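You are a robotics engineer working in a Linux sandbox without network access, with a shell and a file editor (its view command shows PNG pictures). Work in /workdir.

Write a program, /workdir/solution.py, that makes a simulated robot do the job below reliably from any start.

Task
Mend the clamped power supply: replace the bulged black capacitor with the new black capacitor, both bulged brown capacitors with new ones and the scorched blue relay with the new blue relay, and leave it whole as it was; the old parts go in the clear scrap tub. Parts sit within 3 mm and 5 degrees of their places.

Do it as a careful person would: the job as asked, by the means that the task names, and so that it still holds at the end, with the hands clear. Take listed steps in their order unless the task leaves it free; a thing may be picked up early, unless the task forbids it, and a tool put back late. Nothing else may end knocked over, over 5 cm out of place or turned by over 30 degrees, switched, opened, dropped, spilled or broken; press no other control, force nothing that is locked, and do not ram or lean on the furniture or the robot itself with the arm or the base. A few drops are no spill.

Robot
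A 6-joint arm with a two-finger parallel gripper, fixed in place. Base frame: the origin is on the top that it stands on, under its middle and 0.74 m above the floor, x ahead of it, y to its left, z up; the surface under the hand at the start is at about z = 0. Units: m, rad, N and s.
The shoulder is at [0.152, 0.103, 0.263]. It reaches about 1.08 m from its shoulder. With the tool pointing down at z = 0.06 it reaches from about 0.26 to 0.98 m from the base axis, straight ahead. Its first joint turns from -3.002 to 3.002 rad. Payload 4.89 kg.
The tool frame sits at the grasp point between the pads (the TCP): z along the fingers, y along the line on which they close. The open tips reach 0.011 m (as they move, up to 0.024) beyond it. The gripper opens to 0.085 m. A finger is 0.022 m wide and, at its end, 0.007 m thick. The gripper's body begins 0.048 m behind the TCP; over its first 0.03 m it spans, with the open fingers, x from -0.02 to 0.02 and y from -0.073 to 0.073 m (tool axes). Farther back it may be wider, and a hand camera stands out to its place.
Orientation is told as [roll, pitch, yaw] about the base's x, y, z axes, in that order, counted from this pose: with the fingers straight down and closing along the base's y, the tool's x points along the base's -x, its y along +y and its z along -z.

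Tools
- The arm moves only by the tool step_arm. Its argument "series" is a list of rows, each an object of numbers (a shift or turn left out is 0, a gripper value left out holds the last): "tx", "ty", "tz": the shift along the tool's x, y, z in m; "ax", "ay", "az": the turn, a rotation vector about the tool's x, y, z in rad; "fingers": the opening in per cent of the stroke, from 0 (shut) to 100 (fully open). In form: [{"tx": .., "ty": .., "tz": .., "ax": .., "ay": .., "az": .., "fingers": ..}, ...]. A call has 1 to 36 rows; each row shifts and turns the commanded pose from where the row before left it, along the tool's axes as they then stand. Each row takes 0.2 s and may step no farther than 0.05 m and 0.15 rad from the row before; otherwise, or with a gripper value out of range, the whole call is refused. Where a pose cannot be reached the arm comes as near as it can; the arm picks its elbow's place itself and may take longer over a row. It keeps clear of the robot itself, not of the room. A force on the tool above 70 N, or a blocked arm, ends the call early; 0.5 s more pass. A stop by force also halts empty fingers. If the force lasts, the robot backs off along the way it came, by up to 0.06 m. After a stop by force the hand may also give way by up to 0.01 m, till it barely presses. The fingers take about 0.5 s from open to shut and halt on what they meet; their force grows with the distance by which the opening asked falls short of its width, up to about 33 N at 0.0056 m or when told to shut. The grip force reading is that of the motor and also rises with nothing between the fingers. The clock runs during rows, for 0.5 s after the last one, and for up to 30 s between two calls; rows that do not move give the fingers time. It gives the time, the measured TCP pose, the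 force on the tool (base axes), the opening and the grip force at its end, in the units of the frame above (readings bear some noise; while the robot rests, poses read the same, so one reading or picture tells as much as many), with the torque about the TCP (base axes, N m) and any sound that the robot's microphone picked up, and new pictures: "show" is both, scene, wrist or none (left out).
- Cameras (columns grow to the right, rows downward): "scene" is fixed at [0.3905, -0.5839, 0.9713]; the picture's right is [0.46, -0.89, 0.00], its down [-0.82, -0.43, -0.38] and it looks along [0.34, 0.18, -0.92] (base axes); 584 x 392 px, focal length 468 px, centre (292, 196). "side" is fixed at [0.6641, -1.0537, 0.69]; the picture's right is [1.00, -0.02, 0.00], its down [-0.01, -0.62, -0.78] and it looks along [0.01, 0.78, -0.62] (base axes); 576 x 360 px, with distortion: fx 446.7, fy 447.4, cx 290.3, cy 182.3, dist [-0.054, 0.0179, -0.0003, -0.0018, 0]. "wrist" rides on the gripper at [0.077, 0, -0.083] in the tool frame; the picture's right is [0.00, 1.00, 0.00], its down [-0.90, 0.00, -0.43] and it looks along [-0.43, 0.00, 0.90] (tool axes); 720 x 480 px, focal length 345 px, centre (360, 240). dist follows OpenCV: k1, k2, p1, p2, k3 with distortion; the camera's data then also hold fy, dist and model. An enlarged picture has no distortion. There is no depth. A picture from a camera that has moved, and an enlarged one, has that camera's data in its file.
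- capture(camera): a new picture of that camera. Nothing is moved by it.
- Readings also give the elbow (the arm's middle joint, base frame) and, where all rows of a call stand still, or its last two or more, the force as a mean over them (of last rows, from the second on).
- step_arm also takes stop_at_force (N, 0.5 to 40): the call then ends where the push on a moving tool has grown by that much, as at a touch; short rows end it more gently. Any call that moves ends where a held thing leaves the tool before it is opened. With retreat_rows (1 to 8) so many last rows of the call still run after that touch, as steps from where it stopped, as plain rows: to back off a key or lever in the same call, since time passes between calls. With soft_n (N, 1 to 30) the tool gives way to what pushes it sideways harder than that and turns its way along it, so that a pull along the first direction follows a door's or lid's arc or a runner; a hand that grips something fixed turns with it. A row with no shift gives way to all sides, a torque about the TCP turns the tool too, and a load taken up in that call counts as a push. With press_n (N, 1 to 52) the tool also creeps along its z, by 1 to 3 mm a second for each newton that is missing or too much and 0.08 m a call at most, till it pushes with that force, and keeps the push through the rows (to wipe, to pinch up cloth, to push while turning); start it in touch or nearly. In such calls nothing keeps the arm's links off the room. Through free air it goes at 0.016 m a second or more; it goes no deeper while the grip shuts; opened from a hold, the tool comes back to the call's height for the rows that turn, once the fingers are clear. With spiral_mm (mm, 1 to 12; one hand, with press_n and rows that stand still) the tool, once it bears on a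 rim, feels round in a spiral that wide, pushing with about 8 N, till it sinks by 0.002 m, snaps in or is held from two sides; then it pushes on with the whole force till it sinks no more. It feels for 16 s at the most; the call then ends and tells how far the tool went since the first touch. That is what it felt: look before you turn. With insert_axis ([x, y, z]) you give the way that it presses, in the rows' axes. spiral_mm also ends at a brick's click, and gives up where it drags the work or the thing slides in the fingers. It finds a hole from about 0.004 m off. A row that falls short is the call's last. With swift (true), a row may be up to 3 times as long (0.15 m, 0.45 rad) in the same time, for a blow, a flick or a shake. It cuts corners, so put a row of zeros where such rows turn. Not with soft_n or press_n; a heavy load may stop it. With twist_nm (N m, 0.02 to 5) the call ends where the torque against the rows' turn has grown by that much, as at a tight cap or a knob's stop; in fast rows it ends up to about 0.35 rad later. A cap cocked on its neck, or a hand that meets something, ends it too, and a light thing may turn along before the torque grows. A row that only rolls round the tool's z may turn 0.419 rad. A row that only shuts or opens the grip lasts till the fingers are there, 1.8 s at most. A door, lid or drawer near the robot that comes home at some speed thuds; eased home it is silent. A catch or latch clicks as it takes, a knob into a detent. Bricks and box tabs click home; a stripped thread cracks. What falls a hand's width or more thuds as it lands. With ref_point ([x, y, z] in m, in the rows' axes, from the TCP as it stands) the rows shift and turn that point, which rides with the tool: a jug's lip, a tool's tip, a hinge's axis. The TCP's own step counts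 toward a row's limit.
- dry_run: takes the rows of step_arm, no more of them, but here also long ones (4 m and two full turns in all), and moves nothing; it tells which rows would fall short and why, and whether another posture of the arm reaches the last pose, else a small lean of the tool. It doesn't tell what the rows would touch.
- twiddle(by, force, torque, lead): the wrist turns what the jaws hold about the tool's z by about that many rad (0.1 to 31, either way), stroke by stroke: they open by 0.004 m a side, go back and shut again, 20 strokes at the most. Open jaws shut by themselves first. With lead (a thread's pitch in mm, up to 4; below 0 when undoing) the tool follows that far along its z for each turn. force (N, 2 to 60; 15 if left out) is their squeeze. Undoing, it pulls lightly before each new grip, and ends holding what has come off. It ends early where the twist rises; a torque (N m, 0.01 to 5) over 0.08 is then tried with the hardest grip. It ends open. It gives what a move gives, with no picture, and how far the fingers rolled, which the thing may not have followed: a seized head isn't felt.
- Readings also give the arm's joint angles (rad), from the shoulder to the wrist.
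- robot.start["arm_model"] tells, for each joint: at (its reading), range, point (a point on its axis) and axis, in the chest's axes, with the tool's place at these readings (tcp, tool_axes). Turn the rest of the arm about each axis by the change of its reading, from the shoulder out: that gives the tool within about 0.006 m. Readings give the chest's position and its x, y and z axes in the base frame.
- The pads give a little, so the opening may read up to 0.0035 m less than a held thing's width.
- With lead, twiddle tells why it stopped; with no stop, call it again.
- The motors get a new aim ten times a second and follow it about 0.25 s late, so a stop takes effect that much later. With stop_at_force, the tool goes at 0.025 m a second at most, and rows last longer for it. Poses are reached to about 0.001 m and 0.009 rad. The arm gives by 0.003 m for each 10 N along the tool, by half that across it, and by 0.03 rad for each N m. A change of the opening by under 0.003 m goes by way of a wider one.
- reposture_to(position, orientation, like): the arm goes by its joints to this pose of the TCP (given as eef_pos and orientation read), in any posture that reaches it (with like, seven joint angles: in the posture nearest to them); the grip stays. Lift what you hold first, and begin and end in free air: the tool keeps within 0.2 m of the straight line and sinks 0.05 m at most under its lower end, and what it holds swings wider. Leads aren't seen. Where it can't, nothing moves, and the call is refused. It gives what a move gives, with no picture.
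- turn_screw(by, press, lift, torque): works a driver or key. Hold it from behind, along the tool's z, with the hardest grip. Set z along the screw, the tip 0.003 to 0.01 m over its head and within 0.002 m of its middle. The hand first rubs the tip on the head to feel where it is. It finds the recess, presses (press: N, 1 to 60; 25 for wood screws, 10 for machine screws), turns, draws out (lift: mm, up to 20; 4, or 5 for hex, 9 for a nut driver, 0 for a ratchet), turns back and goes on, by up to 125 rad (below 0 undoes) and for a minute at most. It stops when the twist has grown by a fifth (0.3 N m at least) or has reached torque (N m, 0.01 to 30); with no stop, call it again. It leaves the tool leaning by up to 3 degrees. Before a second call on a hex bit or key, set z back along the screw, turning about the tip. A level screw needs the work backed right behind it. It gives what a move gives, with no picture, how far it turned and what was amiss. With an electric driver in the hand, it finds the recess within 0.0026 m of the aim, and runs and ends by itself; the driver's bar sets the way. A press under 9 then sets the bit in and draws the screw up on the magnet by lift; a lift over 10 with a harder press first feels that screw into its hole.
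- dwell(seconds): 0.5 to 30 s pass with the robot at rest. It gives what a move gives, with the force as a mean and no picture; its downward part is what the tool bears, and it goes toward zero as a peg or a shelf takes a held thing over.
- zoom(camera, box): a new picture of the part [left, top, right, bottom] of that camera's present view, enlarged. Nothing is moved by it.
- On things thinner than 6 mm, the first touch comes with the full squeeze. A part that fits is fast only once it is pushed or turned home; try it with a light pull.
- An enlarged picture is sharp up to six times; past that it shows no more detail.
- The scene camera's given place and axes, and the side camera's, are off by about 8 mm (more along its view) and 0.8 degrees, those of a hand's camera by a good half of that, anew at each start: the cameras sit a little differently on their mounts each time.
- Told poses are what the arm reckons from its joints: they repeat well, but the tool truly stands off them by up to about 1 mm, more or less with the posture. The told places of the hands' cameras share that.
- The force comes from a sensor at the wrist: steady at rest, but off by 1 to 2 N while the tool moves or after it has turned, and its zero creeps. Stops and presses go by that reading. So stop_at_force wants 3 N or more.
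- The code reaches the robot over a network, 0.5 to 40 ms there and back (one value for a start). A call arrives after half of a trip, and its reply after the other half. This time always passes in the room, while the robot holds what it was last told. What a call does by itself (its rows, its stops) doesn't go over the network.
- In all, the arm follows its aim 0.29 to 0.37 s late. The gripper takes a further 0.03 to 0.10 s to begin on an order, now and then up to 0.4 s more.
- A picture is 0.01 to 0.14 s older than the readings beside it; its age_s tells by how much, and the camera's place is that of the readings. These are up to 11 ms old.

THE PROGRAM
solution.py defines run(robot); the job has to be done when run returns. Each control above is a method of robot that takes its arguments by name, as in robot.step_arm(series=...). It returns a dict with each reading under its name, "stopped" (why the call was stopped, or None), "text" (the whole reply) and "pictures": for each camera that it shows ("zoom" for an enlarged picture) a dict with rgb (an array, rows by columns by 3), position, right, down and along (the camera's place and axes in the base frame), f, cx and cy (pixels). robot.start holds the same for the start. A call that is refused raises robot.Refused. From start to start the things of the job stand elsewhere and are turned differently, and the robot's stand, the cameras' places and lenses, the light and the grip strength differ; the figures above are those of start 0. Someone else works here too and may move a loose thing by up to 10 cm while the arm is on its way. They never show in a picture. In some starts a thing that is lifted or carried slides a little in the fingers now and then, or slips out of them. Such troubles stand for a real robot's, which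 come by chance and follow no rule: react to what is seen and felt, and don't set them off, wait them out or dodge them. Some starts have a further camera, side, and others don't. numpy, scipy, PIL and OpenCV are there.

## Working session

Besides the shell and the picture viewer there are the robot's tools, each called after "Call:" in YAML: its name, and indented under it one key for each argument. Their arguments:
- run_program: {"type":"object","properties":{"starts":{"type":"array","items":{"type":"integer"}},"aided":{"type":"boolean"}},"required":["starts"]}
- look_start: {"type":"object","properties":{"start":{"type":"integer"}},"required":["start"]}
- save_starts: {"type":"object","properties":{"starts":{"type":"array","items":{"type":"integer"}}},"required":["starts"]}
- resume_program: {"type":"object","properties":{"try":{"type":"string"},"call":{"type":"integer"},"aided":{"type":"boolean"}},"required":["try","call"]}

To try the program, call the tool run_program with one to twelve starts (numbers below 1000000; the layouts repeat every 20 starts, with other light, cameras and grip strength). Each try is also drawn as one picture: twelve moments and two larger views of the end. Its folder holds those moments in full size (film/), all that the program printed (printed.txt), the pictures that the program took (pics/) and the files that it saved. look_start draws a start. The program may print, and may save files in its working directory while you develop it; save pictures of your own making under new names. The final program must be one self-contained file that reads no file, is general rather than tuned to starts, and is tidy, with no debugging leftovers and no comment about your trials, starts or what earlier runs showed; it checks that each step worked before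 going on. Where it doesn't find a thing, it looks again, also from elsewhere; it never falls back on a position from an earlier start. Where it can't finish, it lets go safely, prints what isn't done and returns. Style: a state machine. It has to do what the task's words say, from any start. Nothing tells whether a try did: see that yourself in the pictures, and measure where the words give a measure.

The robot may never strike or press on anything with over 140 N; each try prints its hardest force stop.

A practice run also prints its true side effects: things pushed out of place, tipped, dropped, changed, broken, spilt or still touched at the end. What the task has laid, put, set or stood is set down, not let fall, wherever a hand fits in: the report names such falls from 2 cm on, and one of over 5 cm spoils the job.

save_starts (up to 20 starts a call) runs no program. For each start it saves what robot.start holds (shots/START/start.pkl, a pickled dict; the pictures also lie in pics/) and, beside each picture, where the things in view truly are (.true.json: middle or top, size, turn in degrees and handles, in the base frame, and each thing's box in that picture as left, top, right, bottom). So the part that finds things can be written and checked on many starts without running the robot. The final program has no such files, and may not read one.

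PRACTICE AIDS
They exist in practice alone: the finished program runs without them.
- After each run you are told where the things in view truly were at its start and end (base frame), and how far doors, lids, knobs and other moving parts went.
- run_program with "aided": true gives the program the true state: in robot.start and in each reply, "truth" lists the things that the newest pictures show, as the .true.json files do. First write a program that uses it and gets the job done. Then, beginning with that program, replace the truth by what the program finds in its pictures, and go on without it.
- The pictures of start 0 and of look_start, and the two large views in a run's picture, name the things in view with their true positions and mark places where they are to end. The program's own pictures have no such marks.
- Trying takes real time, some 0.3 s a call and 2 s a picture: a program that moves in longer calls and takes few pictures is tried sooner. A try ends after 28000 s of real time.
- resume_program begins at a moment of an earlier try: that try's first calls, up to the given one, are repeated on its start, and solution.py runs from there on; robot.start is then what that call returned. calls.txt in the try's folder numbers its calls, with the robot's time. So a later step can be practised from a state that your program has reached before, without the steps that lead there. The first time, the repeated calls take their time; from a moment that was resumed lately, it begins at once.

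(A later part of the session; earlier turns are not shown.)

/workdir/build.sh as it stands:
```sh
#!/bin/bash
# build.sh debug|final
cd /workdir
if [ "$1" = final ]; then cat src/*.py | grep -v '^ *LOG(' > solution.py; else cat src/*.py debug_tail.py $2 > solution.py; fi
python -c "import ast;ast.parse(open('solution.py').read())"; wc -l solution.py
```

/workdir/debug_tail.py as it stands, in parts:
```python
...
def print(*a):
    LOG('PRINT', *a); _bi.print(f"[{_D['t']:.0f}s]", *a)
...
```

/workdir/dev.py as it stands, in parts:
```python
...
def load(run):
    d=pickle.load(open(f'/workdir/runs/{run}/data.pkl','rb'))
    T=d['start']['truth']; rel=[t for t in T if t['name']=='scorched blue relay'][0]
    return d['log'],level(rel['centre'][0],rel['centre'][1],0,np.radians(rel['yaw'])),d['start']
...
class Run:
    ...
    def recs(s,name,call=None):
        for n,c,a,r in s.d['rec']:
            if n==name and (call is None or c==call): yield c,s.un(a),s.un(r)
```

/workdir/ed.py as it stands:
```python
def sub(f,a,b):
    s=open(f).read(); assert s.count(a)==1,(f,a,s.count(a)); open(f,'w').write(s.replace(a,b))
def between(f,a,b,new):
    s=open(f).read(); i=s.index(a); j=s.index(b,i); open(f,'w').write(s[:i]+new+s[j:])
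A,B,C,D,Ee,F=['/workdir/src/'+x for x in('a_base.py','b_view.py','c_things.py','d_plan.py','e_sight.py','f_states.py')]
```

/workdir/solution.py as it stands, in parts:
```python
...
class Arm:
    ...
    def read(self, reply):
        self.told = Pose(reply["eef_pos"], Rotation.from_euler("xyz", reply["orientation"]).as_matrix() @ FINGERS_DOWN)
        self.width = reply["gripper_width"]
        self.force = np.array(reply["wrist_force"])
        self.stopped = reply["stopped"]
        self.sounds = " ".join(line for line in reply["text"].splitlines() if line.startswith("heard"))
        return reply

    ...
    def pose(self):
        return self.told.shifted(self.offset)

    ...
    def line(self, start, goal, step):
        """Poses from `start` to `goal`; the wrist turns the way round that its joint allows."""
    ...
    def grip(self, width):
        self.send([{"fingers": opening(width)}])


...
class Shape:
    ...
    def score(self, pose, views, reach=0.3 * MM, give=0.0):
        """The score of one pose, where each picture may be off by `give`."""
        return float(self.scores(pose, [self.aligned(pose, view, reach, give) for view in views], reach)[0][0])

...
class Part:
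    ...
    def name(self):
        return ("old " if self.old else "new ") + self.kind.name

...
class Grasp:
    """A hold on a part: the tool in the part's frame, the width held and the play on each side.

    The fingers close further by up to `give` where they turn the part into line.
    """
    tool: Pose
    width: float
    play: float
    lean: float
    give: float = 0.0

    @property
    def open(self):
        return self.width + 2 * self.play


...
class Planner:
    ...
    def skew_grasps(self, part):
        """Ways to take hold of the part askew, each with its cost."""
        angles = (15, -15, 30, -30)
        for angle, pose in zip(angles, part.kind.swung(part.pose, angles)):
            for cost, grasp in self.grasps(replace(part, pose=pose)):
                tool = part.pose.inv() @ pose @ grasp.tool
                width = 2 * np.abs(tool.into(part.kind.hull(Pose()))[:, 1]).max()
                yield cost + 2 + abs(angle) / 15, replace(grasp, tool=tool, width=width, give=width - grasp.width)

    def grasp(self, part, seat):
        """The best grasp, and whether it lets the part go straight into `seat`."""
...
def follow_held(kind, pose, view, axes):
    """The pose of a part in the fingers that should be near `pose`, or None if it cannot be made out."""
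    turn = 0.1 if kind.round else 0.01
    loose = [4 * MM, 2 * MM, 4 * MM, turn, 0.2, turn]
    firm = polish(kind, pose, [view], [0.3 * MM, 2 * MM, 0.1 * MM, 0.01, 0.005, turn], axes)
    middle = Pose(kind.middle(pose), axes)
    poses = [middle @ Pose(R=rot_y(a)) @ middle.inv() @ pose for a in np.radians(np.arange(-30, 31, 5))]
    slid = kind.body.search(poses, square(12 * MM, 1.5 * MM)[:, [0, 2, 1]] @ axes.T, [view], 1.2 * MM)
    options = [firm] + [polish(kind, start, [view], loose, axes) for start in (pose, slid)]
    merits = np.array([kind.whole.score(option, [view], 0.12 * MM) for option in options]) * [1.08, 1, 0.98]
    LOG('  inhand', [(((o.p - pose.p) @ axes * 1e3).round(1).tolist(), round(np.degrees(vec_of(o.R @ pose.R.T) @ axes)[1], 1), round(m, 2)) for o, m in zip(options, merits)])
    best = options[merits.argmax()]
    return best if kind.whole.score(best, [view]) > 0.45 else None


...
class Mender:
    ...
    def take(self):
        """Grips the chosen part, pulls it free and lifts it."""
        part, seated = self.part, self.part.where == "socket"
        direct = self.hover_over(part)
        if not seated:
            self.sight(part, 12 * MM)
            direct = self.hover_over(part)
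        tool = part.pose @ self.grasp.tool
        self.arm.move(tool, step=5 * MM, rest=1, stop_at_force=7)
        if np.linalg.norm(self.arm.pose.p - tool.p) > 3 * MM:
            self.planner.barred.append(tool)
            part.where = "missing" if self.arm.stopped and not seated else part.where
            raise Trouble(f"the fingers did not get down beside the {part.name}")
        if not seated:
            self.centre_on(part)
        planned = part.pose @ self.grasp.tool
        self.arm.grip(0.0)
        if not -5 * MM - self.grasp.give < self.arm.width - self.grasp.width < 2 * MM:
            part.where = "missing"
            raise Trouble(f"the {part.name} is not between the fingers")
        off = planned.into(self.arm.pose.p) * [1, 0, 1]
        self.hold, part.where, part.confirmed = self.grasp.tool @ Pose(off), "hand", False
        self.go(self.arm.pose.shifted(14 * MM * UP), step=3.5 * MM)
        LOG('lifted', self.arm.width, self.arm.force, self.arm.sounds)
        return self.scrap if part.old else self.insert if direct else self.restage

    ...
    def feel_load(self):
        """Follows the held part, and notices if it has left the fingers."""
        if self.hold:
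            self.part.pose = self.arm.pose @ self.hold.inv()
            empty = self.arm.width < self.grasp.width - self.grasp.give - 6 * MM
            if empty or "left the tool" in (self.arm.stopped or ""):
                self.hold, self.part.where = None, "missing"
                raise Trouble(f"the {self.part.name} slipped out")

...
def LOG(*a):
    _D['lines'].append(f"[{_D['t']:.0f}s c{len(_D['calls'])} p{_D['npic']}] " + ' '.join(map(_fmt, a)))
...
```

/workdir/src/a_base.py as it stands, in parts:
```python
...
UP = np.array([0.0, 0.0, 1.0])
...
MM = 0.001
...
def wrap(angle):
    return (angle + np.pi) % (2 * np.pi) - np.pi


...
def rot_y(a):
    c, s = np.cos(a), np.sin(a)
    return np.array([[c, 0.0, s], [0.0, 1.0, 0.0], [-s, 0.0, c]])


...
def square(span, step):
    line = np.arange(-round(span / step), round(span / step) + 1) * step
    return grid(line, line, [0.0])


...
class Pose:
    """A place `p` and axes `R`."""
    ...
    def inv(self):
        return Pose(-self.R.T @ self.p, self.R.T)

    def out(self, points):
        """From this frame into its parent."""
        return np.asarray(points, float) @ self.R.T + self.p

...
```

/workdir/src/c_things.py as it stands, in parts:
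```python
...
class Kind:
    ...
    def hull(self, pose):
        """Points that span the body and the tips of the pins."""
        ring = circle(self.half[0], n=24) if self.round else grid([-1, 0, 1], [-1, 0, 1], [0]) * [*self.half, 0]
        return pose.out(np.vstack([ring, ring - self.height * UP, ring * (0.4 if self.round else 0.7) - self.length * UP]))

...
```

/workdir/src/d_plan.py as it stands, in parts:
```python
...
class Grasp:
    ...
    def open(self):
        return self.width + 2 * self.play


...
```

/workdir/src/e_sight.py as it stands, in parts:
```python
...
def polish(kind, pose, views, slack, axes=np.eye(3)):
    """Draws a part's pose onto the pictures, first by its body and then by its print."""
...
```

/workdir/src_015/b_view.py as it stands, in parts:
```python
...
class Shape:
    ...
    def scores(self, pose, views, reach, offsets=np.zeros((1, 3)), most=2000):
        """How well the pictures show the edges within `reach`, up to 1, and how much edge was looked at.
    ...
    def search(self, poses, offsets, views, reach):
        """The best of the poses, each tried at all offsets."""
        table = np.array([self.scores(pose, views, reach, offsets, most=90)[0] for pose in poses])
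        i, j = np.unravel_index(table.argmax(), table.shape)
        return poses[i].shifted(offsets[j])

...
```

View /workdir/pics/a.png

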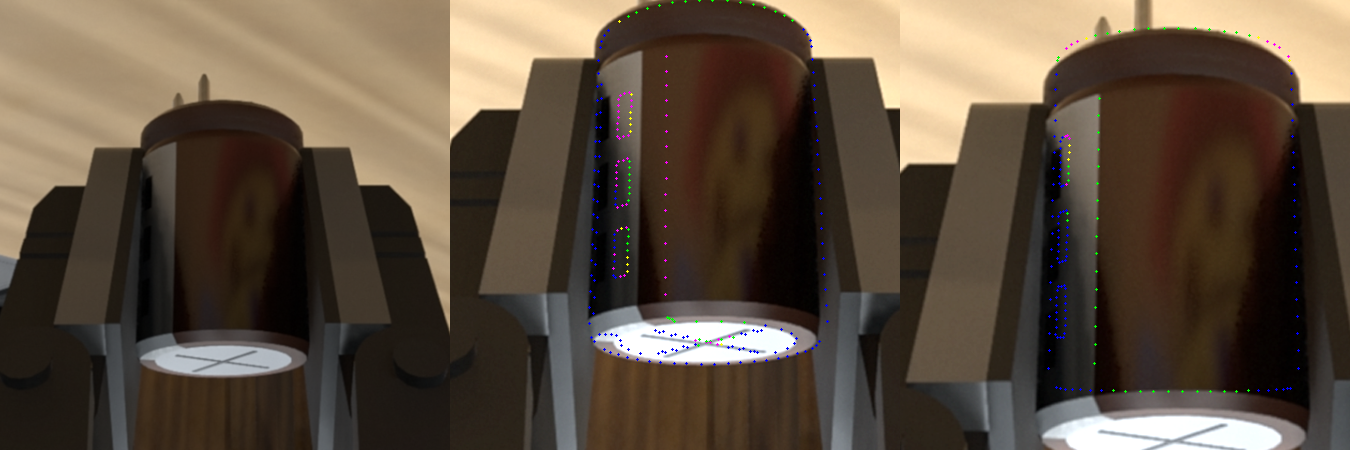

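```bash
cd /workdir && cat > t42.py <<'EOF'
import os
os.environ['OMP_NUM_THREADS']='1'; os.environ['OPENBLAS_NUM_THREADS']='1'
from dev import *
from multiprocessing import Pool
cv2.setNumThreads(1)
def options(kind,pose,view,axes):
    turn = 0.1 if kind.round else 0.01
    loose = [4 * MM, 2 * MM, 4 * MM, turn, 0.2, turn]
    firm = polish(kind, pose, [view], [0.3 * MM, 2 * MM, 0.1 * MM, 0.01, 0.005, turn], axes)
    middle = Pose(kind.middle(pose), axes)
    poses = [middle @ Pose(R=rot_y(a)) @ middle.inv() @ pose for a in np.radians(np.arange(-30, 31, 5))]
    slid = kind.body.search(poses, square(12 * MM, 1.5 * MM)[:, [0, 2, 1]] @ axes.T, [view], 1.2 * MM)
    return [firm] + [polish(kind, start, [view], loose, axes) for start in (pose, slid)]
def one(run):
    R=Run(run); out=[]
    for c,a,r in R.recs('follow_held'):
        k,p,v,ax=a
        T=[t for t in R.calls[c-1][2].get('truth') or [] if 'centre' in t and 'new '+k.name==t['name']]
        if not T: continue
        t=min(T,key=lambda t:np.linalg.norm(t['centre']-p.p)); rec=[]
        for o in [p]+options(k,p,v,ax):
            e=o.out(-k.length/2*UP)-t['centre']
            sc=lambda S,r: [float(x[0]) for x in S.scores(o,[v],r)]
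            rec.append(dict(e=e*1e3,tilt=np.degrees(np.arccos(min(1,o.R[2,2])))-t['tilt'],dyaw=np.degrees(wrap(o.yaw-np.radians(t['yaw']))) if t['tilt']<45 else 0,
              move=np.linalg.norm(k.hull(o).mean(0)-k.hull(p).mean(0))*1e3,rot=np.degrees(np.arccos(min(1,o.R[:,2]@p.R[:,2]))),w12=sc(k.whole,.12*MM),w3=sc(k.whole,.3*MM),b3=sc(k.body,.3*MM),b12=sc(k.body,.12*MM)))
        out.append((run,c,k.name,rec))
    return out
if __name__=='__main__':
    runs=[d for d in sorted(os.listdir('runs')) if d[:3] in ('012','013','014','015','016','018')]
    with Pool(2) as p: res=sum(p.map(one,runs),[])
    pickle.dump(res,open('held.pkl','wb')); print(len(res))
EOF
time python t42.py; cat > t43.py <<'EOF'
import pickle,numpy as np
res=pickle.load(open('held.pkl','rb'))
def bad(o): return np.linalg.norm(o['e'])+0.25*abs(o['tilt'])+0.2*abs(o['dyaw'])
rules={
 'now':lambda O:np.argmax(np.array([o['w12'][0] for o in O])*[1.08,1,.98]),
 'total':lambda O:np.argmax(np.array([o['w12'][0]*o['w12'][1] for o in O])*[1.08,1,.98]),
 'pen':lambda O:np.argmax([o['w12'][0]*(1.06 if i==0 else 1)-0.012*o['move']-0.006*o['rot'] for i,o in enumerate(O)]),
 'pen2':lambda O:np.argmax([o['w12'][0]*(1.04 if i==0 else 1)-0.02*o['move']-0.005*o['rot'] for i,o in enumerate(O)]),
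 'firm':lambda O:0,'best':lambda O:np.argmin([bad(o) for o in O])}
for n,f in rules.items():
    x=[]
    for run,c,k,rec in res:
        O=rec[1:]; o=O[f(O)]; o=o if o['w3'][0]>0.45 else rec[0]
        x.append((bad(o)-min(bad(q) for q in O),run[2:],c))
    x.sort(reverse=True); print(n,round(np.mean([a[0] for a in x]),2),[(round(float(a),1),b,c) for a,b,c in x[:6]])
for run,c,k,rec in res:
    if max(bad(o) for o in rec[1:])>7 or bad(rec[1])>4.5:
        print(run[2:],c,k[:5],' | '.join(f"{bad(o):.1f} m{o['move']:.0f} r{o['rot']:.0f} y{o['dyaw']:.0f} s{o['w12'][0]:.2f}/{o['w12'][1]:.0f}" for o in rec[1:]))
EOF
python t43.py
```

```text
236
now 0.19 [(9.5, '8_start310', 182), (6.8, '4_start11', 144), (5.2, '4_start15', 246), (5.2, '4_start15', 228), (5.1, '4_start15', 210), (5.0, '4_start15', 192)]
total 0.25 [(9.5, '8_start310', 182), (6.8, '4_start11', 144), (5.2, '4_start15', 246), (5.2, '4_start15', 228), (5.1, '4_start15', 210), (5.0, '4_start15', 192)]
pen 0.17 [(9.5, '8_start310', 182), (6.8, '4_start11', 144), (5.2, '4_start15', 246), (5.2, '4_start15', 228), (5.1, '4_start15', 210), (5.0, '4_start15', 192)]
pen2 0.17 [(9.5, '8_start310', 182), (6.8, '4_start11', 144), (5.2, '4_start15', 246), (5.2, '4_start15', 228), (5.1, '4_start15', 210), (5.0, '4_start15', 192)]
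firm 0.3 [(14.6, '2_start3', 127), (5.2, '4_start15', 228), (5.2, '4_start15', 246), (5.1, '4_start15', 210), (5.0, '4_start15', 192), (5.0, '4_start15', 174)]
best -0.13 [(0.6, '6_start234', 77), (0.4, '4_start11', 144), (0.2, '6_start218', 313), (0.1, '6_start210', 246), (0.0, '6_start234', 242), (0.0, '6_start226', 230)]
2_start10 73 black 1.0 m1 r0 y-1 s0.47/149 | 0.6 m1 r1 y0 s0.84/146 | 14.9 m13 r5 y-0 s0.33/183
2_start10 101 brown 35.8 m0 r0 y155 s0.08/93 | 35.1 m1 r0 y155 s0.14/92 | 37.0 m9 r17 y-126 s0.14/92
2_start10 115 brown 1.4 m0 r0 y0 s0.66/124 | 1.6 m1 r1 y0 s0.93/121 | 55.2 m12 r30 y-180 s0.27/102
2_start10 143 brown 1.9 m0 r0 y0 s0.53/101 | 0.9 m1 r1 y-0 s0.71/97 | 16.8 m12 r11 y4 s0.44/82
2_start10 157 brown 1.9 m0 r0 y1 s0.78/122 | 2.1 m1 r0 y1 s0.93/120 | 49.8 m12 r30 y-155 s0.28/103
2_start10 185 blue  1.4 m0 r0 y0 s0.59/109 | 1.4 m0 r0 y0 s0.70/108 | 10.8 m10 r3 y0 s0.47/122
2_start3 86 black 2.3 m0 r0 y3 s0.23/124 | 3.0 m1 r1 y7 s0.66/124 | 9.9 m7 r10 y-1 s0.31/114
2_start3 127 brown 13.8 m0 r0 y-0 s0.14/140 | 14.7 m1 r2 y0 s0.17/140 | 1.5 m13 r1 y-0 s0.89/148
2_start3 155 brown 1.7 m0 r0 y0 s0.86/140 | 1.6 m1 r1 y0 s0.93/139 | 12.9 m12 r4 y1 s0.36/151
2_start3 183 blue  4.4 m0 r0 y-0 s-0.03/118 | 2.7 m2 r0 y-0 s0.73/125 | 10.6 m13 r3 y-0 s0.55/147
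3_start15 72 black 2.0 m0 r1 y2 s0.63/144 | 1.4 m1 r1 y0 s0.87/142 | 10.3 m8 r6 y-6 s0.40/138
3_start15 491 brown 1.4 m0 r0 y-1 s0.61/109 | 0.9 m1 r1 y-0 s0.92/106 | 9.6 m10 r4 y2 s0.41/118
3_start15 505 brown 0.4 m0 r0 y0 s0.91/140 | 1.0 m1 r1 y0 s0.92/139 | 8.2 m7 r6 y0 s0.28/146
3_start18 115 brown 2.1 m1 r0 y1 s0.47/137 | 0.8 m1 r1 y0 s0.92/136 | 51.7 m12 r26 y159 s0.17/106
3_start18 150 brown 1.2 m1 r0 y-0 s0.83/135 | 0.8 m1 r1 y-0 s0.91/136 | 7.2 m5 r3 y-4 s0.22/146
3_start7 73 black 1.3 m0 r0 y0 s0.94/141 | 1.3 m0 r0 y0 s0.93/141 | 12.1 m9 r20 y-1 s0.39/141
3_start7 190 brown 3.7 m0 r0 y-2 s0.10/104 | 1.7 m2 r3 y1 s0.81/103 | 10.7 m9 r15 y2 s0.27/96
3_start7 204 brown 0.4 m0 r0 y0 s0.87/142 | 1.4 m1 r1 y0 s0.91/141 | 7.1 m5 r9 y1 s0.38/147
4_start1 67 black 1.6 m0 r0 y-0 s0.46/162 | 1.5 m1 r1 y-0 s0.86/159 | 44.4 m9 r19 y-151 s0.11/142
4_start1 94 brown 0.6 m0 r0 y0 s0.78/140 | 0.9 m1 r0 y0 s0.93/138 | 53.6 m10 r30 y-179 s0.21/104
4_start1 136 brown 0.8 m0 r0 y0 s0.83/138 | 1.1 m1 r1 y-0 s0.92/138 | 8.3 m7 r6 y-0 s0.27/146
4_start11 94 brown 1.1 m0 r0 y0 s0.76/132 | 1.8 m1 r0 y0 s0.93/131 | 54.6 m12 r31 y177 s0.23/103
4_start11 144 brown 1.6 m0 r0 y0 s0.01/84 | 1.2 m1 r0 y0 s0.28/147 | 8.0 m7 r2 y0 s0.55/88
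4_start11 158 brown 3.9 m0 r1 y3 s0.20/98 | 2.4 m1 r0 y1 s0.92/99 | 14.4 m9 r4 y7 s0.32/93
4_start12 103 brown 1.8 m0 r0 y1 s0.47/139 | 1.4 m1 r1 y0 s0.89/134 | 26.5 m11 r30 y-36 s0.18/99
4_start13 67 black 1.5 m0 r0 y-0 s0.86/120 | 2.0 m1 r1 y-0 s0.92/119 | 8.6 m6 r11 y-0 s0.68/114
4_start13 110 brown 1.1 m0 r0 y-0 s0.66/123 | 1.1 m1 r1 y0 s0.93/120 | 53.2 m10 r30 y-180 s0.18/102
4_start13 152 brown 1.3 m0 r0 y0 s0.87/122 | 1.1 m0 r1 y-0 s0.91/119 | 48.5 m9 r30 y156 s0.28/101
4_start13 180 blue  1.1 m0 r0 y0 s0.73/114 | 1.1 m0 r0 y0 s0.73/114 | 14.3 m13 r4 y0 s0.47/131
4_start15 113 brown 1.3 m0 r0 y-0 s0.46/139 | 1.5 m1 r0 y-0 s0.92/127 | 54.6 m12 r30 y-176 s0.16/103
4_start15 141 brown 0.9 m0 r0 y0 s0.82/132 | 1.1 m0 r1 y0 s0.86/133 | 7.8 m4 r10 y-0 s0.43/126
4_start15 174 blue  166.8 m0 r0 y12 s0.77/119 | 167.0 m0 r0 y12 s0.76/119 | 161.8 m10 r3 y12 s0.46/133
4_start15 192 blue  167.0 m0 r0 y12 s0.75/116 | 167.2 m0 r0 y12 s0.75/116 | 162.0 m10 r3 y12 s0.47/130
4_start15 210 blue  167.2 m0 r0 y12 s0.76/115 | 167.4 m0 r0 y12 s0.76/115 | 162.1 m10 r3 y12 s0.45/130
4_start15 228 blue  166.9 m0 r0 y12 s0.76/118 | 167.0 m0 r0 y12 s0.75/118 | 161.7 m10 r3 y12 s0.46/131
4_start15 246 blue  166.9 m0 r0 y12 s0.69/112 | 167.0 m0 r0 y12 s0.75/115 | 161.7 m10 r3 y12 s0.46/129
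4_start17 96 brown 1.9 m0 r0 y1 s0.79/138 | 2.1 m1 r1 y1 s0.92/137 | 24.4 m11 r30 y-32 s0.19/103
4_start17 139 brown 1.8 m0 r0 y0 s0.53/139 | 2.1 m1 r1 y-0 s0.91/133 | 48.7 m10 r30 y-155 s0.22/98
4_start4 95 brown 1.5 m0 r0 y1 s0.56/133 | 1.8 m1 r1 y0 s0.94/131 | 8.0 m7 r6 y0 s0.28/145
4_start4 123 brown 2.4 m0 r0 y4 s0.29/129 | 1.8 m1 r0 y-0 s0.94/126 | 52.9 m10 r30 y-180 s0.19/101
4_start4 150 blue  1.2 m0 r0 y-0 s0.68/114 | 1.1 m0 r1 y0 s0.79/114 | 11.0 m10 r4 y-0 s0.48/136
4_start5 95 brown 1.8 m0 r0 y3 s0.29/143 | 2.0 m1 r0 y-0 s0.91/143 | 18.5 m12 r31 y0 s0.21/105
4_start5 150 blue  1.5 m0 r0 y0 s0.71/91 | 1.7 m0 r0 y0 s0.71/91 | 8.5 m2 r28 y0 s0.60/86
4_start6 147 brown 4.2 m0 r0 y4 s0.55/99 | 2.6 m1 r0 y1 s0.88/99 | 14.2 m8 r10 y7 s0.28/93
4_start6 162 brown 1.1 m0 r0 y0 s0.91/140 | 1.2 m0 r0 y0 s0.92/140 | 8.0 m5 r8 y0 s0.37/146
4_start6 190 blue  0.6 m0 r0 y0 s0.28/122 | 1.1 m1 r1 y0 s0.80/119 | 11.5 m11 r4 y0 s0.47/132
4_start9 95 brown 0.9 m0 r0 y0 s0.54/138 | 0.8 m1 r0 y-0 s0.93/137 | 52.9 m8 r31 y-179 s0.16/99
5_start116 68 black 2.0 m0 r0 y1 s0.62/171 | 0.5 m2 r0 y0 s0.86/168 | 7.6 m5 r4 y0 s0.33/183
5_start116 96 brown 0.8 m0 r0 y0 s0.66/130 | 0.7 m1 r0 y-0 s0.92/129 | 24.4 m10 r31 y-32 s0.19/101
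5_start116 124 brown 2.4 m0 r0 y1 s0.64/128 | 1.1 m1 r1 y0 s0.93/128 | 52.1 m8 r31 y-176 s0.13/96
5_start119 67 black 3.9 m1 r0 y-1 s0.29/156 | 1.4 m2 r0 y0 s0.87/171 | 7.9 m10 r4 y1 s0.33/191
5_start119 95 brown 1.3 m0 r0 y1 s0.54/128 | 1.5 m1 r1 y0 s0.94/124 | 54.5 m11 r30 y-179 s0.18/103
5_start119 122 brown 0.5 m0 r0 y-0 s0.36/131 | 1.3 m1 r0 y-0 s0.94/125 | 47.8 m10 r27 y155 s0.26/99
5_start119 149 blue  1.1 m0 r0 y0 s0.83/107 | 1.4 m0 r0 y0 s0.83/107 | 12.0 m5 r26 y0 s0.62/93
5_start133 83 black 0.8 m0 r0 y-1 s0.72/152 | 0.7 m1 r1 y-0 s0.86/149 | 43.3 m7 r21 y154 s0.19/133
5_start133 111 brown 1.0 m0 r0 y0 s0.84/124 | 1.5 m1 r0 y0 s0.93/123 | 55.0 m11 r30 y-179 s0.24/102
5_start133 139 brown 0.8 m0 r0 y-0 s0.75/81 | 0.6 m1 r0 y-0 s0.95/80 | 21.9 m16 r20 y-4 s0.34/80
5_start133 153 brown 0.6 m0 r0 y-0 s0.92/125 | 0.9 m1 r0 y-0 s0.93/125 | 51.1 m11 r30 y159 s0.22/101
5_start133 181 blue  1.1 m0 r0 y0 s0.79/114 | 1.3 m0 r0 y0 s0.79/114 | 15.0 m13 r4 y0 s0.48/135
5_start147 124 black 2.6 m1 r1 y-1 s0.76/142 | 2.5 m1 r1 y1 s0.88/141 | 10.2 m8 r19 y0 s0.56/138
5_start147 193 brown 2.3 m0 r0 y-0 s0.42/141 | 2.3 m1 r0 y-0 s0.82/137 | 7.3 m7 r1 y-0 s0.38/139
5_start15 87 black 0.8 m0 r0 y0 s0.84/167 | 1.1 m1 r0 y0 s0.85/167 | 8.2 m7 r5 y0 s0.28/191
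5_start154 115 brown 0.9 m0 r0 y0 s0.90/146 | 0.9 m0 r0 y0 s0.90/146 | 8.1 m6 r7 y1 s0.45/137
5_start154 143 brown 0.8 m0 r0 y0 s0.87/139 | 0.8 m0 r0 y0 s0.92/139 | 9.9 m9 r4 y-0 s0.37/149
5_start170 99 brown 33.6 m0 r0 y143 s0.09/92 | 4.4 m2 r1 y-0 s0.41/101 | 2.4 m3 r2 y1 s0.64/104
5_start192 97 brown 2.2 m0 r0 y0 s0.74/143 | 1.5 m1 r1 y-0 s0.90/143 | 53.0 m10 r31 y176 s0.19/96
5_start8 68 black 1.7 m0 r0 y0 s0.79/155 | 1.0 m1 r1 y-0 s0.86/155 | 46.7 m9 r22 y154 s0.20/142
5_start8 96 brown 2.7 m0 r0 y-0 s0.41/136 | 2.3 m1 r1 y1 s0.94/132 | 56.6 m12 r30 y-180 s0.17/103
6_start210 83 black 1.3 m0 r0 y1 s0.40/149 | 1.4 m1 r1 y0 s0.87/146 | 10.1 m5 r20 y1 s0.24/133
6_start210 154 brown 1.4 m0 r0 y-0 s0.66/102 | 1.0 m1 r0 y-0 s0.70/103 | 14.8 m10 r10 y-4 s0.21/81
6_start210 169 brown 1.7 m0 r0 y-1 s0.44/115 | 1.6 m1 r0 y-0 s0.97/114 | 55.1 m11 r30 y179 s0.20/102
6_start210 203 brown 1.6 m0 r1 y3 s0.61/69 | 0.8 m1 r1 y-0 s0.82/68 | 14.0 m9 r11 y3 s0.34/85
6_start210 218 brown 1.1 m0 r0 y-0 s0.77/117 | 0.6 m1 r1 y0 s0.95/114 | 18.6 m12 r24 y-1 s0.18/106
6_start210 246 blue  8.9 m0 r0 y-30 s0.02/80 | 8.9 m0 r0 y-30 s0.01/80 | 13.4 m5 r10 y-30 s0.05/78
6_start210 283 blue  2.2 m0 r0 y0 s0.23/100 | 1.4 m1 r0 y0 s0.82/97 | 8.1 m3 r18 y0 s0.58/86
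6_start210 298 blue  0.6 m0 r0 y-0 s0.90/128 | 0.6 m0 r0 y0 s0.92/128 | 15.8 m11 r26 y-0 s0.58/138
6_start210 312 blue  0.4 m0 r0 y-0 s0.82/116 | 0.6 m0 r0 y-0 s0.82/116 | 8.7 m8 r3 y-0 s0.51/122
6_start218 201 black 2.8 m0 r0 y1 s0.35/144 | 1.7 m2 r3 y-0 s0.90/143 | 8.3 m4 r3 y-7 s0.18/136
6_start218 216 black 1.3 m0 r0 y0 s0.60/146 | 1.6 m1 r1 y-0 s0.87/145 | 15.7 m12 r15 y0 s0.15/183
6_start218 244 brown 1.8 m0 r0 y-0 s0.43/116 | 1.4 m1 r1 y0 s0.96/112 | 54.8 m12 r30 y-176 s0.14/104
6_start218 278 brown 0.6 m0 r0 y0 s0.47/114 | 1.3 m1 r1 y-0 s0.95/114 | 55.0 m12 r29 y-180 s0.20/105
6_start218 285 brown 2.1 m0 r0 y1 s0.94/110 | 2.4 m1 r0 y1 s0.95/110 | 51.5 m9 r31 y177 s0.22/101
6_start218 313 blue  7.7 m0 r0 y-30 s0.05/83 | 7.7 m0 r1 y-30 s0.06/83 | 7.5 m1 r1 y-30 s0.06/84
6_start218 327 blue  1.5 m0 r0 y0 s0.78/115 | 1.5 m0 r0 y0 s0.77/115 | 11.7 m10 r3 y0 s0.46/121
6_start226 86 black 0.7 m0 r0 y-0 s0.84/137 | 1.2 m1 r1 y-0 s0.85/136 | 13.6 m9 r19 y3 s0.18/128
6_start226 113 brown 1.4 m0 r0 y-0 s0.84/110 | 1.0 m1 r1 y0 s0.94/109 | 55.4 m12 r30 y180 s0.19/104
6_start226 188 brown 1.3 m0 r1 y-0 s0.72/96 | 1.5 m0 r0 y0 s0.89/96 | 17.6 m12 r15 y7 s0.30/87
6_start226 202 brown 1.4 m0 r0 y1 s0.90/103 | 1.1 m1 r0 y1 s0.95/103 | 54.2 m12 r30 y175 s0.20/100
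6_start226 230 blue  8.6 m0 r0 y-30 s-0.00/76 | 8.5 m0 r0 y-30 s-0.01/75 | 22.8 m14 r10 y-29 s0.07/86
6_start226 269 blue  1.3 m0 r0 y0 s0.62/116 | 1.2 m0 r0 y0 s0.74/116 | 14.6 m13 r4 y0 s0.46/130
6_start234 77 black 11.4 m0 r0 y0 s0.05/132 | 10.7 m1 r1 y0 s0.06/132 | 30.9 m13 r26 y0 s0.07/58
6_start234 137 black 20.9 m0 r0 y-74 s0.06/124 | 21.1 m1 r0 y-75 s0.08/123 | 3.1 m5 r4 y1 s0.67/140
6_start234 152 black 1.3 m0 r0 y-0 s0.78/161 | 1.3 m1 r1 y0 s0.85/160 | 15.4 m11 r16 y0 s0.20/187
6_start234 214 brown 1.5 m0 r0 y-0 s0.86/129 | 1.0 m1 r0 y-0 s0.93/128 | 52.0 m8 r31 y177 s0.14/104
6_start234 242 blue  12.7 m0 r0 y-30 s0.00/82 | 12.7 m0 r0 y-30 s-0.00/85 | 16.6 m14 r5 y-30 s0.06/73
6_start234 255 blue  1.7 m0 r0 y1 s0.45/111 | 1.7 m0 r1 y1 s0.67/111 | 16.4 m13 r7 y1 s0.45/133
8_start306 75 black 2.0 m0 r0 y-0 s0.59/145 | 2.1 m0 r0 y-0 s0.87/144 | 13.8 m11 r6 y-0 s0.36/175
8_start306 103 brown 2.9 m0 r0 y-0 s0.70/119 | 2.4 m1 r1 y0 s0.96/117 | 54.4 m11 r30 y-176 s0.22/102
8_start306 161 brown 2.5 m0 r0 y-1 s0.54/114 | 2.0 m1 r1 y0 s0.95/111 | 53.6 m10 r30 y-180 s0.18/99
8_start306 189 blue  2.6 m0 r0 y0 s0.72/109 | 2.8 m0 r0 y0 s0.74/109 | 16.2 m14 r5 y0 s0.48/124
8_start310 72 black 2.0 m0 r0 y0 s0.82/140 | 2.0 m1 r1 y0 s0.84/138 | 21.5 m12 r16 y-27 s0.17/146
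8_start310 100 brown 6.4 m0 r0 y0 s0.01/86 | 37.7 m1 r0 y-160 s0.11/92 | 38.0 m6 r19 y146 s0.14/89
8_start310 139 brown 3.9 m1 r1 y-1 s0.73/100 | 3.7 m0 r1 y-1 s0.79/99 | 13.2 m11 r10 y1 s0.40/83
8_start310 154 brown 1.4 m0 r0 y0 s0.80/107 | 1.7 m1 r1 y0 s0.92/107 | 14.8 m8 r25 y3 s0.23/101
8_start310 182 brown 8.0 m0 r0 y-28 s0.27/81 | 8.0 m0 r0 y-28 s0.28/85 | 17.5 m11 r12 y4 s0.57/47
8_start310 236 brown 2.1 m0 r0 y1 s0.52/109 | 2.2 m1 r0 y0 s0.91/108 | 54.9 m12 r30 y-180 s0.18/103
8_start310 263 blue  1.8 m0 r0 y0 s0.49/115 | 1.8 m0 r0 y0 s0.71/115 | 10.0 m8 r3 y0 s0.52/121
8_start314 101 black 1.3 m0 r0 y1 s0.77/152 | 1.6 m1 r1 y1 s0.84/150 | 14.0 m10 r16 y1 s0.22/185
8_start314 157 brown 1.2 m0 r0 y-0 s0.64/121 | 1.2 m1 r1 y-0 s0.92/120 | 54.6 m12 r32 y173 s0.18/104
8_start314 185 blue  1.4 m0 r0 y-1 s0.61/115 | 1.5 m0 r1 y-1 s0.65/115 | 10.6 m9 r4 y-1 s0.46/124
8_start318 71 black 1.6 m0 r0 y-0 s0.92/125 | 1.4 m0 r1 y-0 s0.96/124 | 45.0 m9 r19 y160 s0.29/125
8_start318 86 black 1.0 m0 r0 y1 s0.46/142 | 0.9 m1 r1 y-0 s0.85/139 | 42.1 m5 r20 y155 s0.23/127
8_start318 114 brown 1.1 m0 r0 y1 s0.68/113 | 1.5 m1 r0 y0 s0.95/111 | 48.4 m10 r28 y156 s0.25/103
8_start318 142 brown 1.1 m0 r0 y0 s0.72/107 | 1.4 m1 r1 y0 s0.94/107 | 54.4 m11 r30 y-176 s0.17/102
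8_start318 169 blue  0.8 m0 r0 y0 s0.68/116 | 1.0 m0 r1 y0 s0.76/116 | 13.7 m12 r4 y0 s0.46/128
8_start323 87 black 1.8 m0 r0 y4 s0.60/117 | 1.6 m1 r1 y2 s0.72/117 | 12.2 m8 r19 y3 s0.27/114
8_start323 154 brown 1.9 m0 r0 y-0 s0.77/104 | 1.3 m1 r1 y-0 s0.84/103 | 9.0 m6 r10 y-0 s0.28/96
8_start323 168 brown 2.0 m0 r0 y-0 s0.84/132 | 1.3 m1 r0 y-1 s0.89/126 | 20.6 m12 r30 y-0 s0.25/104
8_start323 196 brown 2.0 m0 r0 y1 s0.47/124 | 1.2 m1 r0 y0 s0.92/120 | 52.2 m12 r31 y-154 s0.21/104
8_start323 224 blue  1.0 m0 r0 y-0 s0.27/108 | 1.2 m0 r0 y-0 s0.57/108 | 8.1 m7 r2 y-0 s0.50/121
8_start327 73 black 1.0 m0 r1 y1 s0.88/143 | 0.9 m0 r0 y-0 s0.97/141 | 13.0 m9 r19 y-1 s0.31/141
8_start327 87 black 0.8 m0 r0 y0 s0.77/137 | 1.0 m1 r1 y0 s0.86/135 | 20.7 m11 r17 y-27 s0.18/155
8_start327 116 brown 1.5 m0 r0 y1 s0.46/106 | 1.8 m1 r0 y0 s0.96/104 | 15.4 m13 r12 y1 s0.19/131
8_start327 143 brown 1.7 m0 r0 y1 s0.48/105 | 1.5 m1 r1 y0 s0.91/102 | 52.5 m10 r32 y-179 s0.14/99
8_start327 171 blue  0.9 m0 r0 y-1 s0.76/114 | 0.9 m0 r0 y-1 s0.78/115 | 14.6 m13 r4 y-1 s0.49/127
8_start335 87 black 2.0 m0 r0 y1 s0.58/143 | 2.0 m1 r1 y0 s0.84/140 | 16.0 m13 r15 y1 s0.19/181
8_start335 115 brown 1.6 m0 r0 y-1 s0.78/107 | 1.7 m1 r1 y-0 s0.93/107 | 51.5 m8 r31 y179 s0.23/102
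8_start335 170 blue  1.9 m0 r0 y0 s0.69/116 | 2.0 m0 r0 y0 s0.69/116 | 14.7 m13 r4 y0 s0.45/128
8_start351 67 black 1.1 m0 r0 y1 s0.75/143 | 0.6 m1 r1 y1 s0.77/142 | 19.7 m11 r25 y0 s0.30/130
8_start351 118 brown 4.1 m0 r0 y3 s0.21/96 | 2.1 m1 r1 y0 s0.88/100 | 13.9 m8 r10 y7 s0.24/87
8_start351 132 brown 1.2 m0 r0 y-1 s0.74/140 | 1.5 m1 r1 y-0 s0.89/136 | 19.9 m12 r30 y-1 s0.20/106
8_start372 101 black 1.3 m0 r0 y0 s0.58/102 | 1.4 m0 r0 y0 s0.79/102 | 9.4 m9 r3 y0 s0.55/110
8_start372 116 black 1.0 m0 r0 y0 s0.91/134 | 0.9 m0 r0 y0 s0.93/134 | 14.1 m10 r20 y1 s0.44/133
8_start372 130 black 1.2 m0 r0 y-1 s0.79/147 | 1.3 m1 r0 y-0 s0.85/145 | 14.5 m11 r15 y-1 s0.20/181
8_start372 157 brown 2.4 m0 r0 y-0 s0.49/115 | 1.8 m1 r1 y0 s0.94/112 | 54.6 m11 r31 y173 s0.19/103
8_start372 185 brown 1.9 m0 r0 y-0 s0.87/116 | 2.1 m1 r1 y-0 s0.93/116 | 54.5 m12 r30 y175 s0.15/104
8_start393 68 black 1.5 m0 r1 y0 s0.81/117 | 1.7 m1 r1 y0 s0.94/113 | 11.6 m8 r17 y-2 s0.57/113
8_start393 83 black 1.6 m0 r0 y0 s0.75/145 | 1.6 m1 r1 y0 s0.85/144 | 12.7 m6 r20 y-3 s0.20/132
8_start393 111 brown 1.2 m0 r0 y1 s0.83/110 | 0.9 m1 r1 y0 s0.93/108 | 53.3 m10 r30 y177 s0.22/96
8_start393 139 brown 1.3 m0 r1 y-2 s0.82/79 | 1.5 m1 r0 y-1 s0.94/76 | 20.6 m16 r21 y1 s0.37/76
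8_start393 154 brown 1.9 m0 r0 y-1 s0.67/108 | 1.5 m1 r1 y-0 s0.93/105 | 51.4 m10 r30 y165 s0.23/99
8_start393 183 blue  1.2 m0 r0 y0 s0.70/109 | 1.1 m0 r0 y0 s0.72/112 | 15.4 m13 r5 y0 s0.46/122
real	0m19.330s
user	0m35.890s
sys	0m1.420s
```

```bash
cd /workdir && python - <<'EOF'
from ed import *
between(Ee,"    merits = np.array([kind.whole.score(option, [view], 0.12 * MM)","    return best if kind.whole.score(best","""    scores = np.array([kind.whole.score(option, [view], 0.12 * MM) for option in options])
    LOG('  inhand', [(((o.p - pose.p) @ axes * 1e3).round(1).tolist(), float(round(m, 2))) for o, m in zip(options, scores)])
    best = options[np.argmax(scores * [1.08, 1.0, 0.98 if scores[2] > 0.6 else 0.0])]
""")
sub(D,"""    The fingers close further by up to `give` where they turn the part into line.
""","""    A hold askew becomes the hold `squared` if the closing fingers turn the part into line.
""")
sub(D,"    give: float = 0.0\n",'    squared: "Grasp" = None\n')
sub(D,"give=width - grasp.width)","squared=grasp)")
sub(F,"""        self.arm.grip(0.0)
        if not -5 * MM - self.grasp.give < self.arm.width""","""        self.arm.grip(0.0)
        if self.grasp.squared and self.arm.width < self.grasp.width - 3 * MM:
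            self.grasp = replace(self.grasp.squared, width=max(self.arm.width, self.grasp.squared.width))
        if not -5 * MM < self.arm.width""")
sub(F,"""            empty = self.arm.width < self.grasp.width - self.grasp.give - 6 * MM
            if empty or "left the tool" in (self.arm.stopped or ""):""","""            narrowest = (self.grasp.squared or self.grasp).width - 6 * MM
            if self.arm.width < narrowest or "left the tool" in (self.arm.stopped or ""):""")
EOF
cat > lint.py <<'EOF'
import ast,re,sys,builtins
src=open('solution.py').read(); tree=ast.parse(src)
for i,l in enumerate(src.split('\n'),1):
    if len(l)>120: print('long',i,len(l))
    if l!=l.rstrip(): print('trailing',i)
words=lambda n: len(re.findall(r'\b'+re.escape(n)+r'\b',src))
for n in ast.walk(tree):
    if isinstance(n,(ast.FunctionDef,ast.ClassDef)) and words(n.name)<2 and not n.name.startswith('__'): print('unused def',n.name)
    if isinstance(n,(ast.Import,ast.ImportFrom)):
        for a in n.names:
            if words(a.asname or a.name)<2: print('unused import',a.name)
    if isinstance(n,ast.FunctionDef):
        st={x.id for x in ast.walk(n) if isinstance(x,ast.Name) and isinstance(x.ctx,ast.Store)}|{a.arg for a in n.args.args}
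        ld={x.id for x in ast.walk(n) if isinstance(x,ast.Name) and isinstance(x.ctx,ast.Load)}
        for v in st-ld-{'_','self'}: print('unused var',n.name,v)
for n in tree.body:
    if isinstance(n,ast.Assign):
        for x in ast.walk(n):
            if isinstance(x,ast.Name) and isinstance(x.ctx,ast.Store) and words(x.id)<2: print('unused const',x.id)
attrs={x.attr for x in ast.walk(tree) if isinstance(x,ast.Attribute) and isinstance(x.ctx,ast.Store)}
loads={x.attr for x in ast.walk(tree) if isinstance(x,ast.Attribute) and isinstance(x.ctx,ast.Load)}
print('unread attributes',attrs-loads)
defined={x.id for x in ast.walk(tree) if isinstance(x,ast.Name) and isinstance(x.ctx,ast.Store)}|{n.name for n in ast.walk(tree) if isinstance(n,(ast.FunctionDef,ast.ClassDef))}|{a.arg for n in ast.walk(tree) if isinstance(n,ast.arguments) for a in n.args+[n.vararg,n.kwarg] if a}|{(a.asname or a.name) for n in ast.walk(tree) if isinstance(n,(ast.Import,ast.ImportFrom)) for a in n.names}|set(dir(builtins))|{h.name for h in ast.walk(tree) if isinstance(h,ast.ExceptHandler)}
print('undefined',{x.id for x in ast.walk(tree) if isinstance(x,ast.Name)}-defined)
EOF
./build.sh final; python lint.py
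```

```text
1722 solution.py
long 511 123
long 640 121
long 1068 124
long 1433 121
long 1553 125
unused var sight_held tool
unread attributes set()
undefined set()
```

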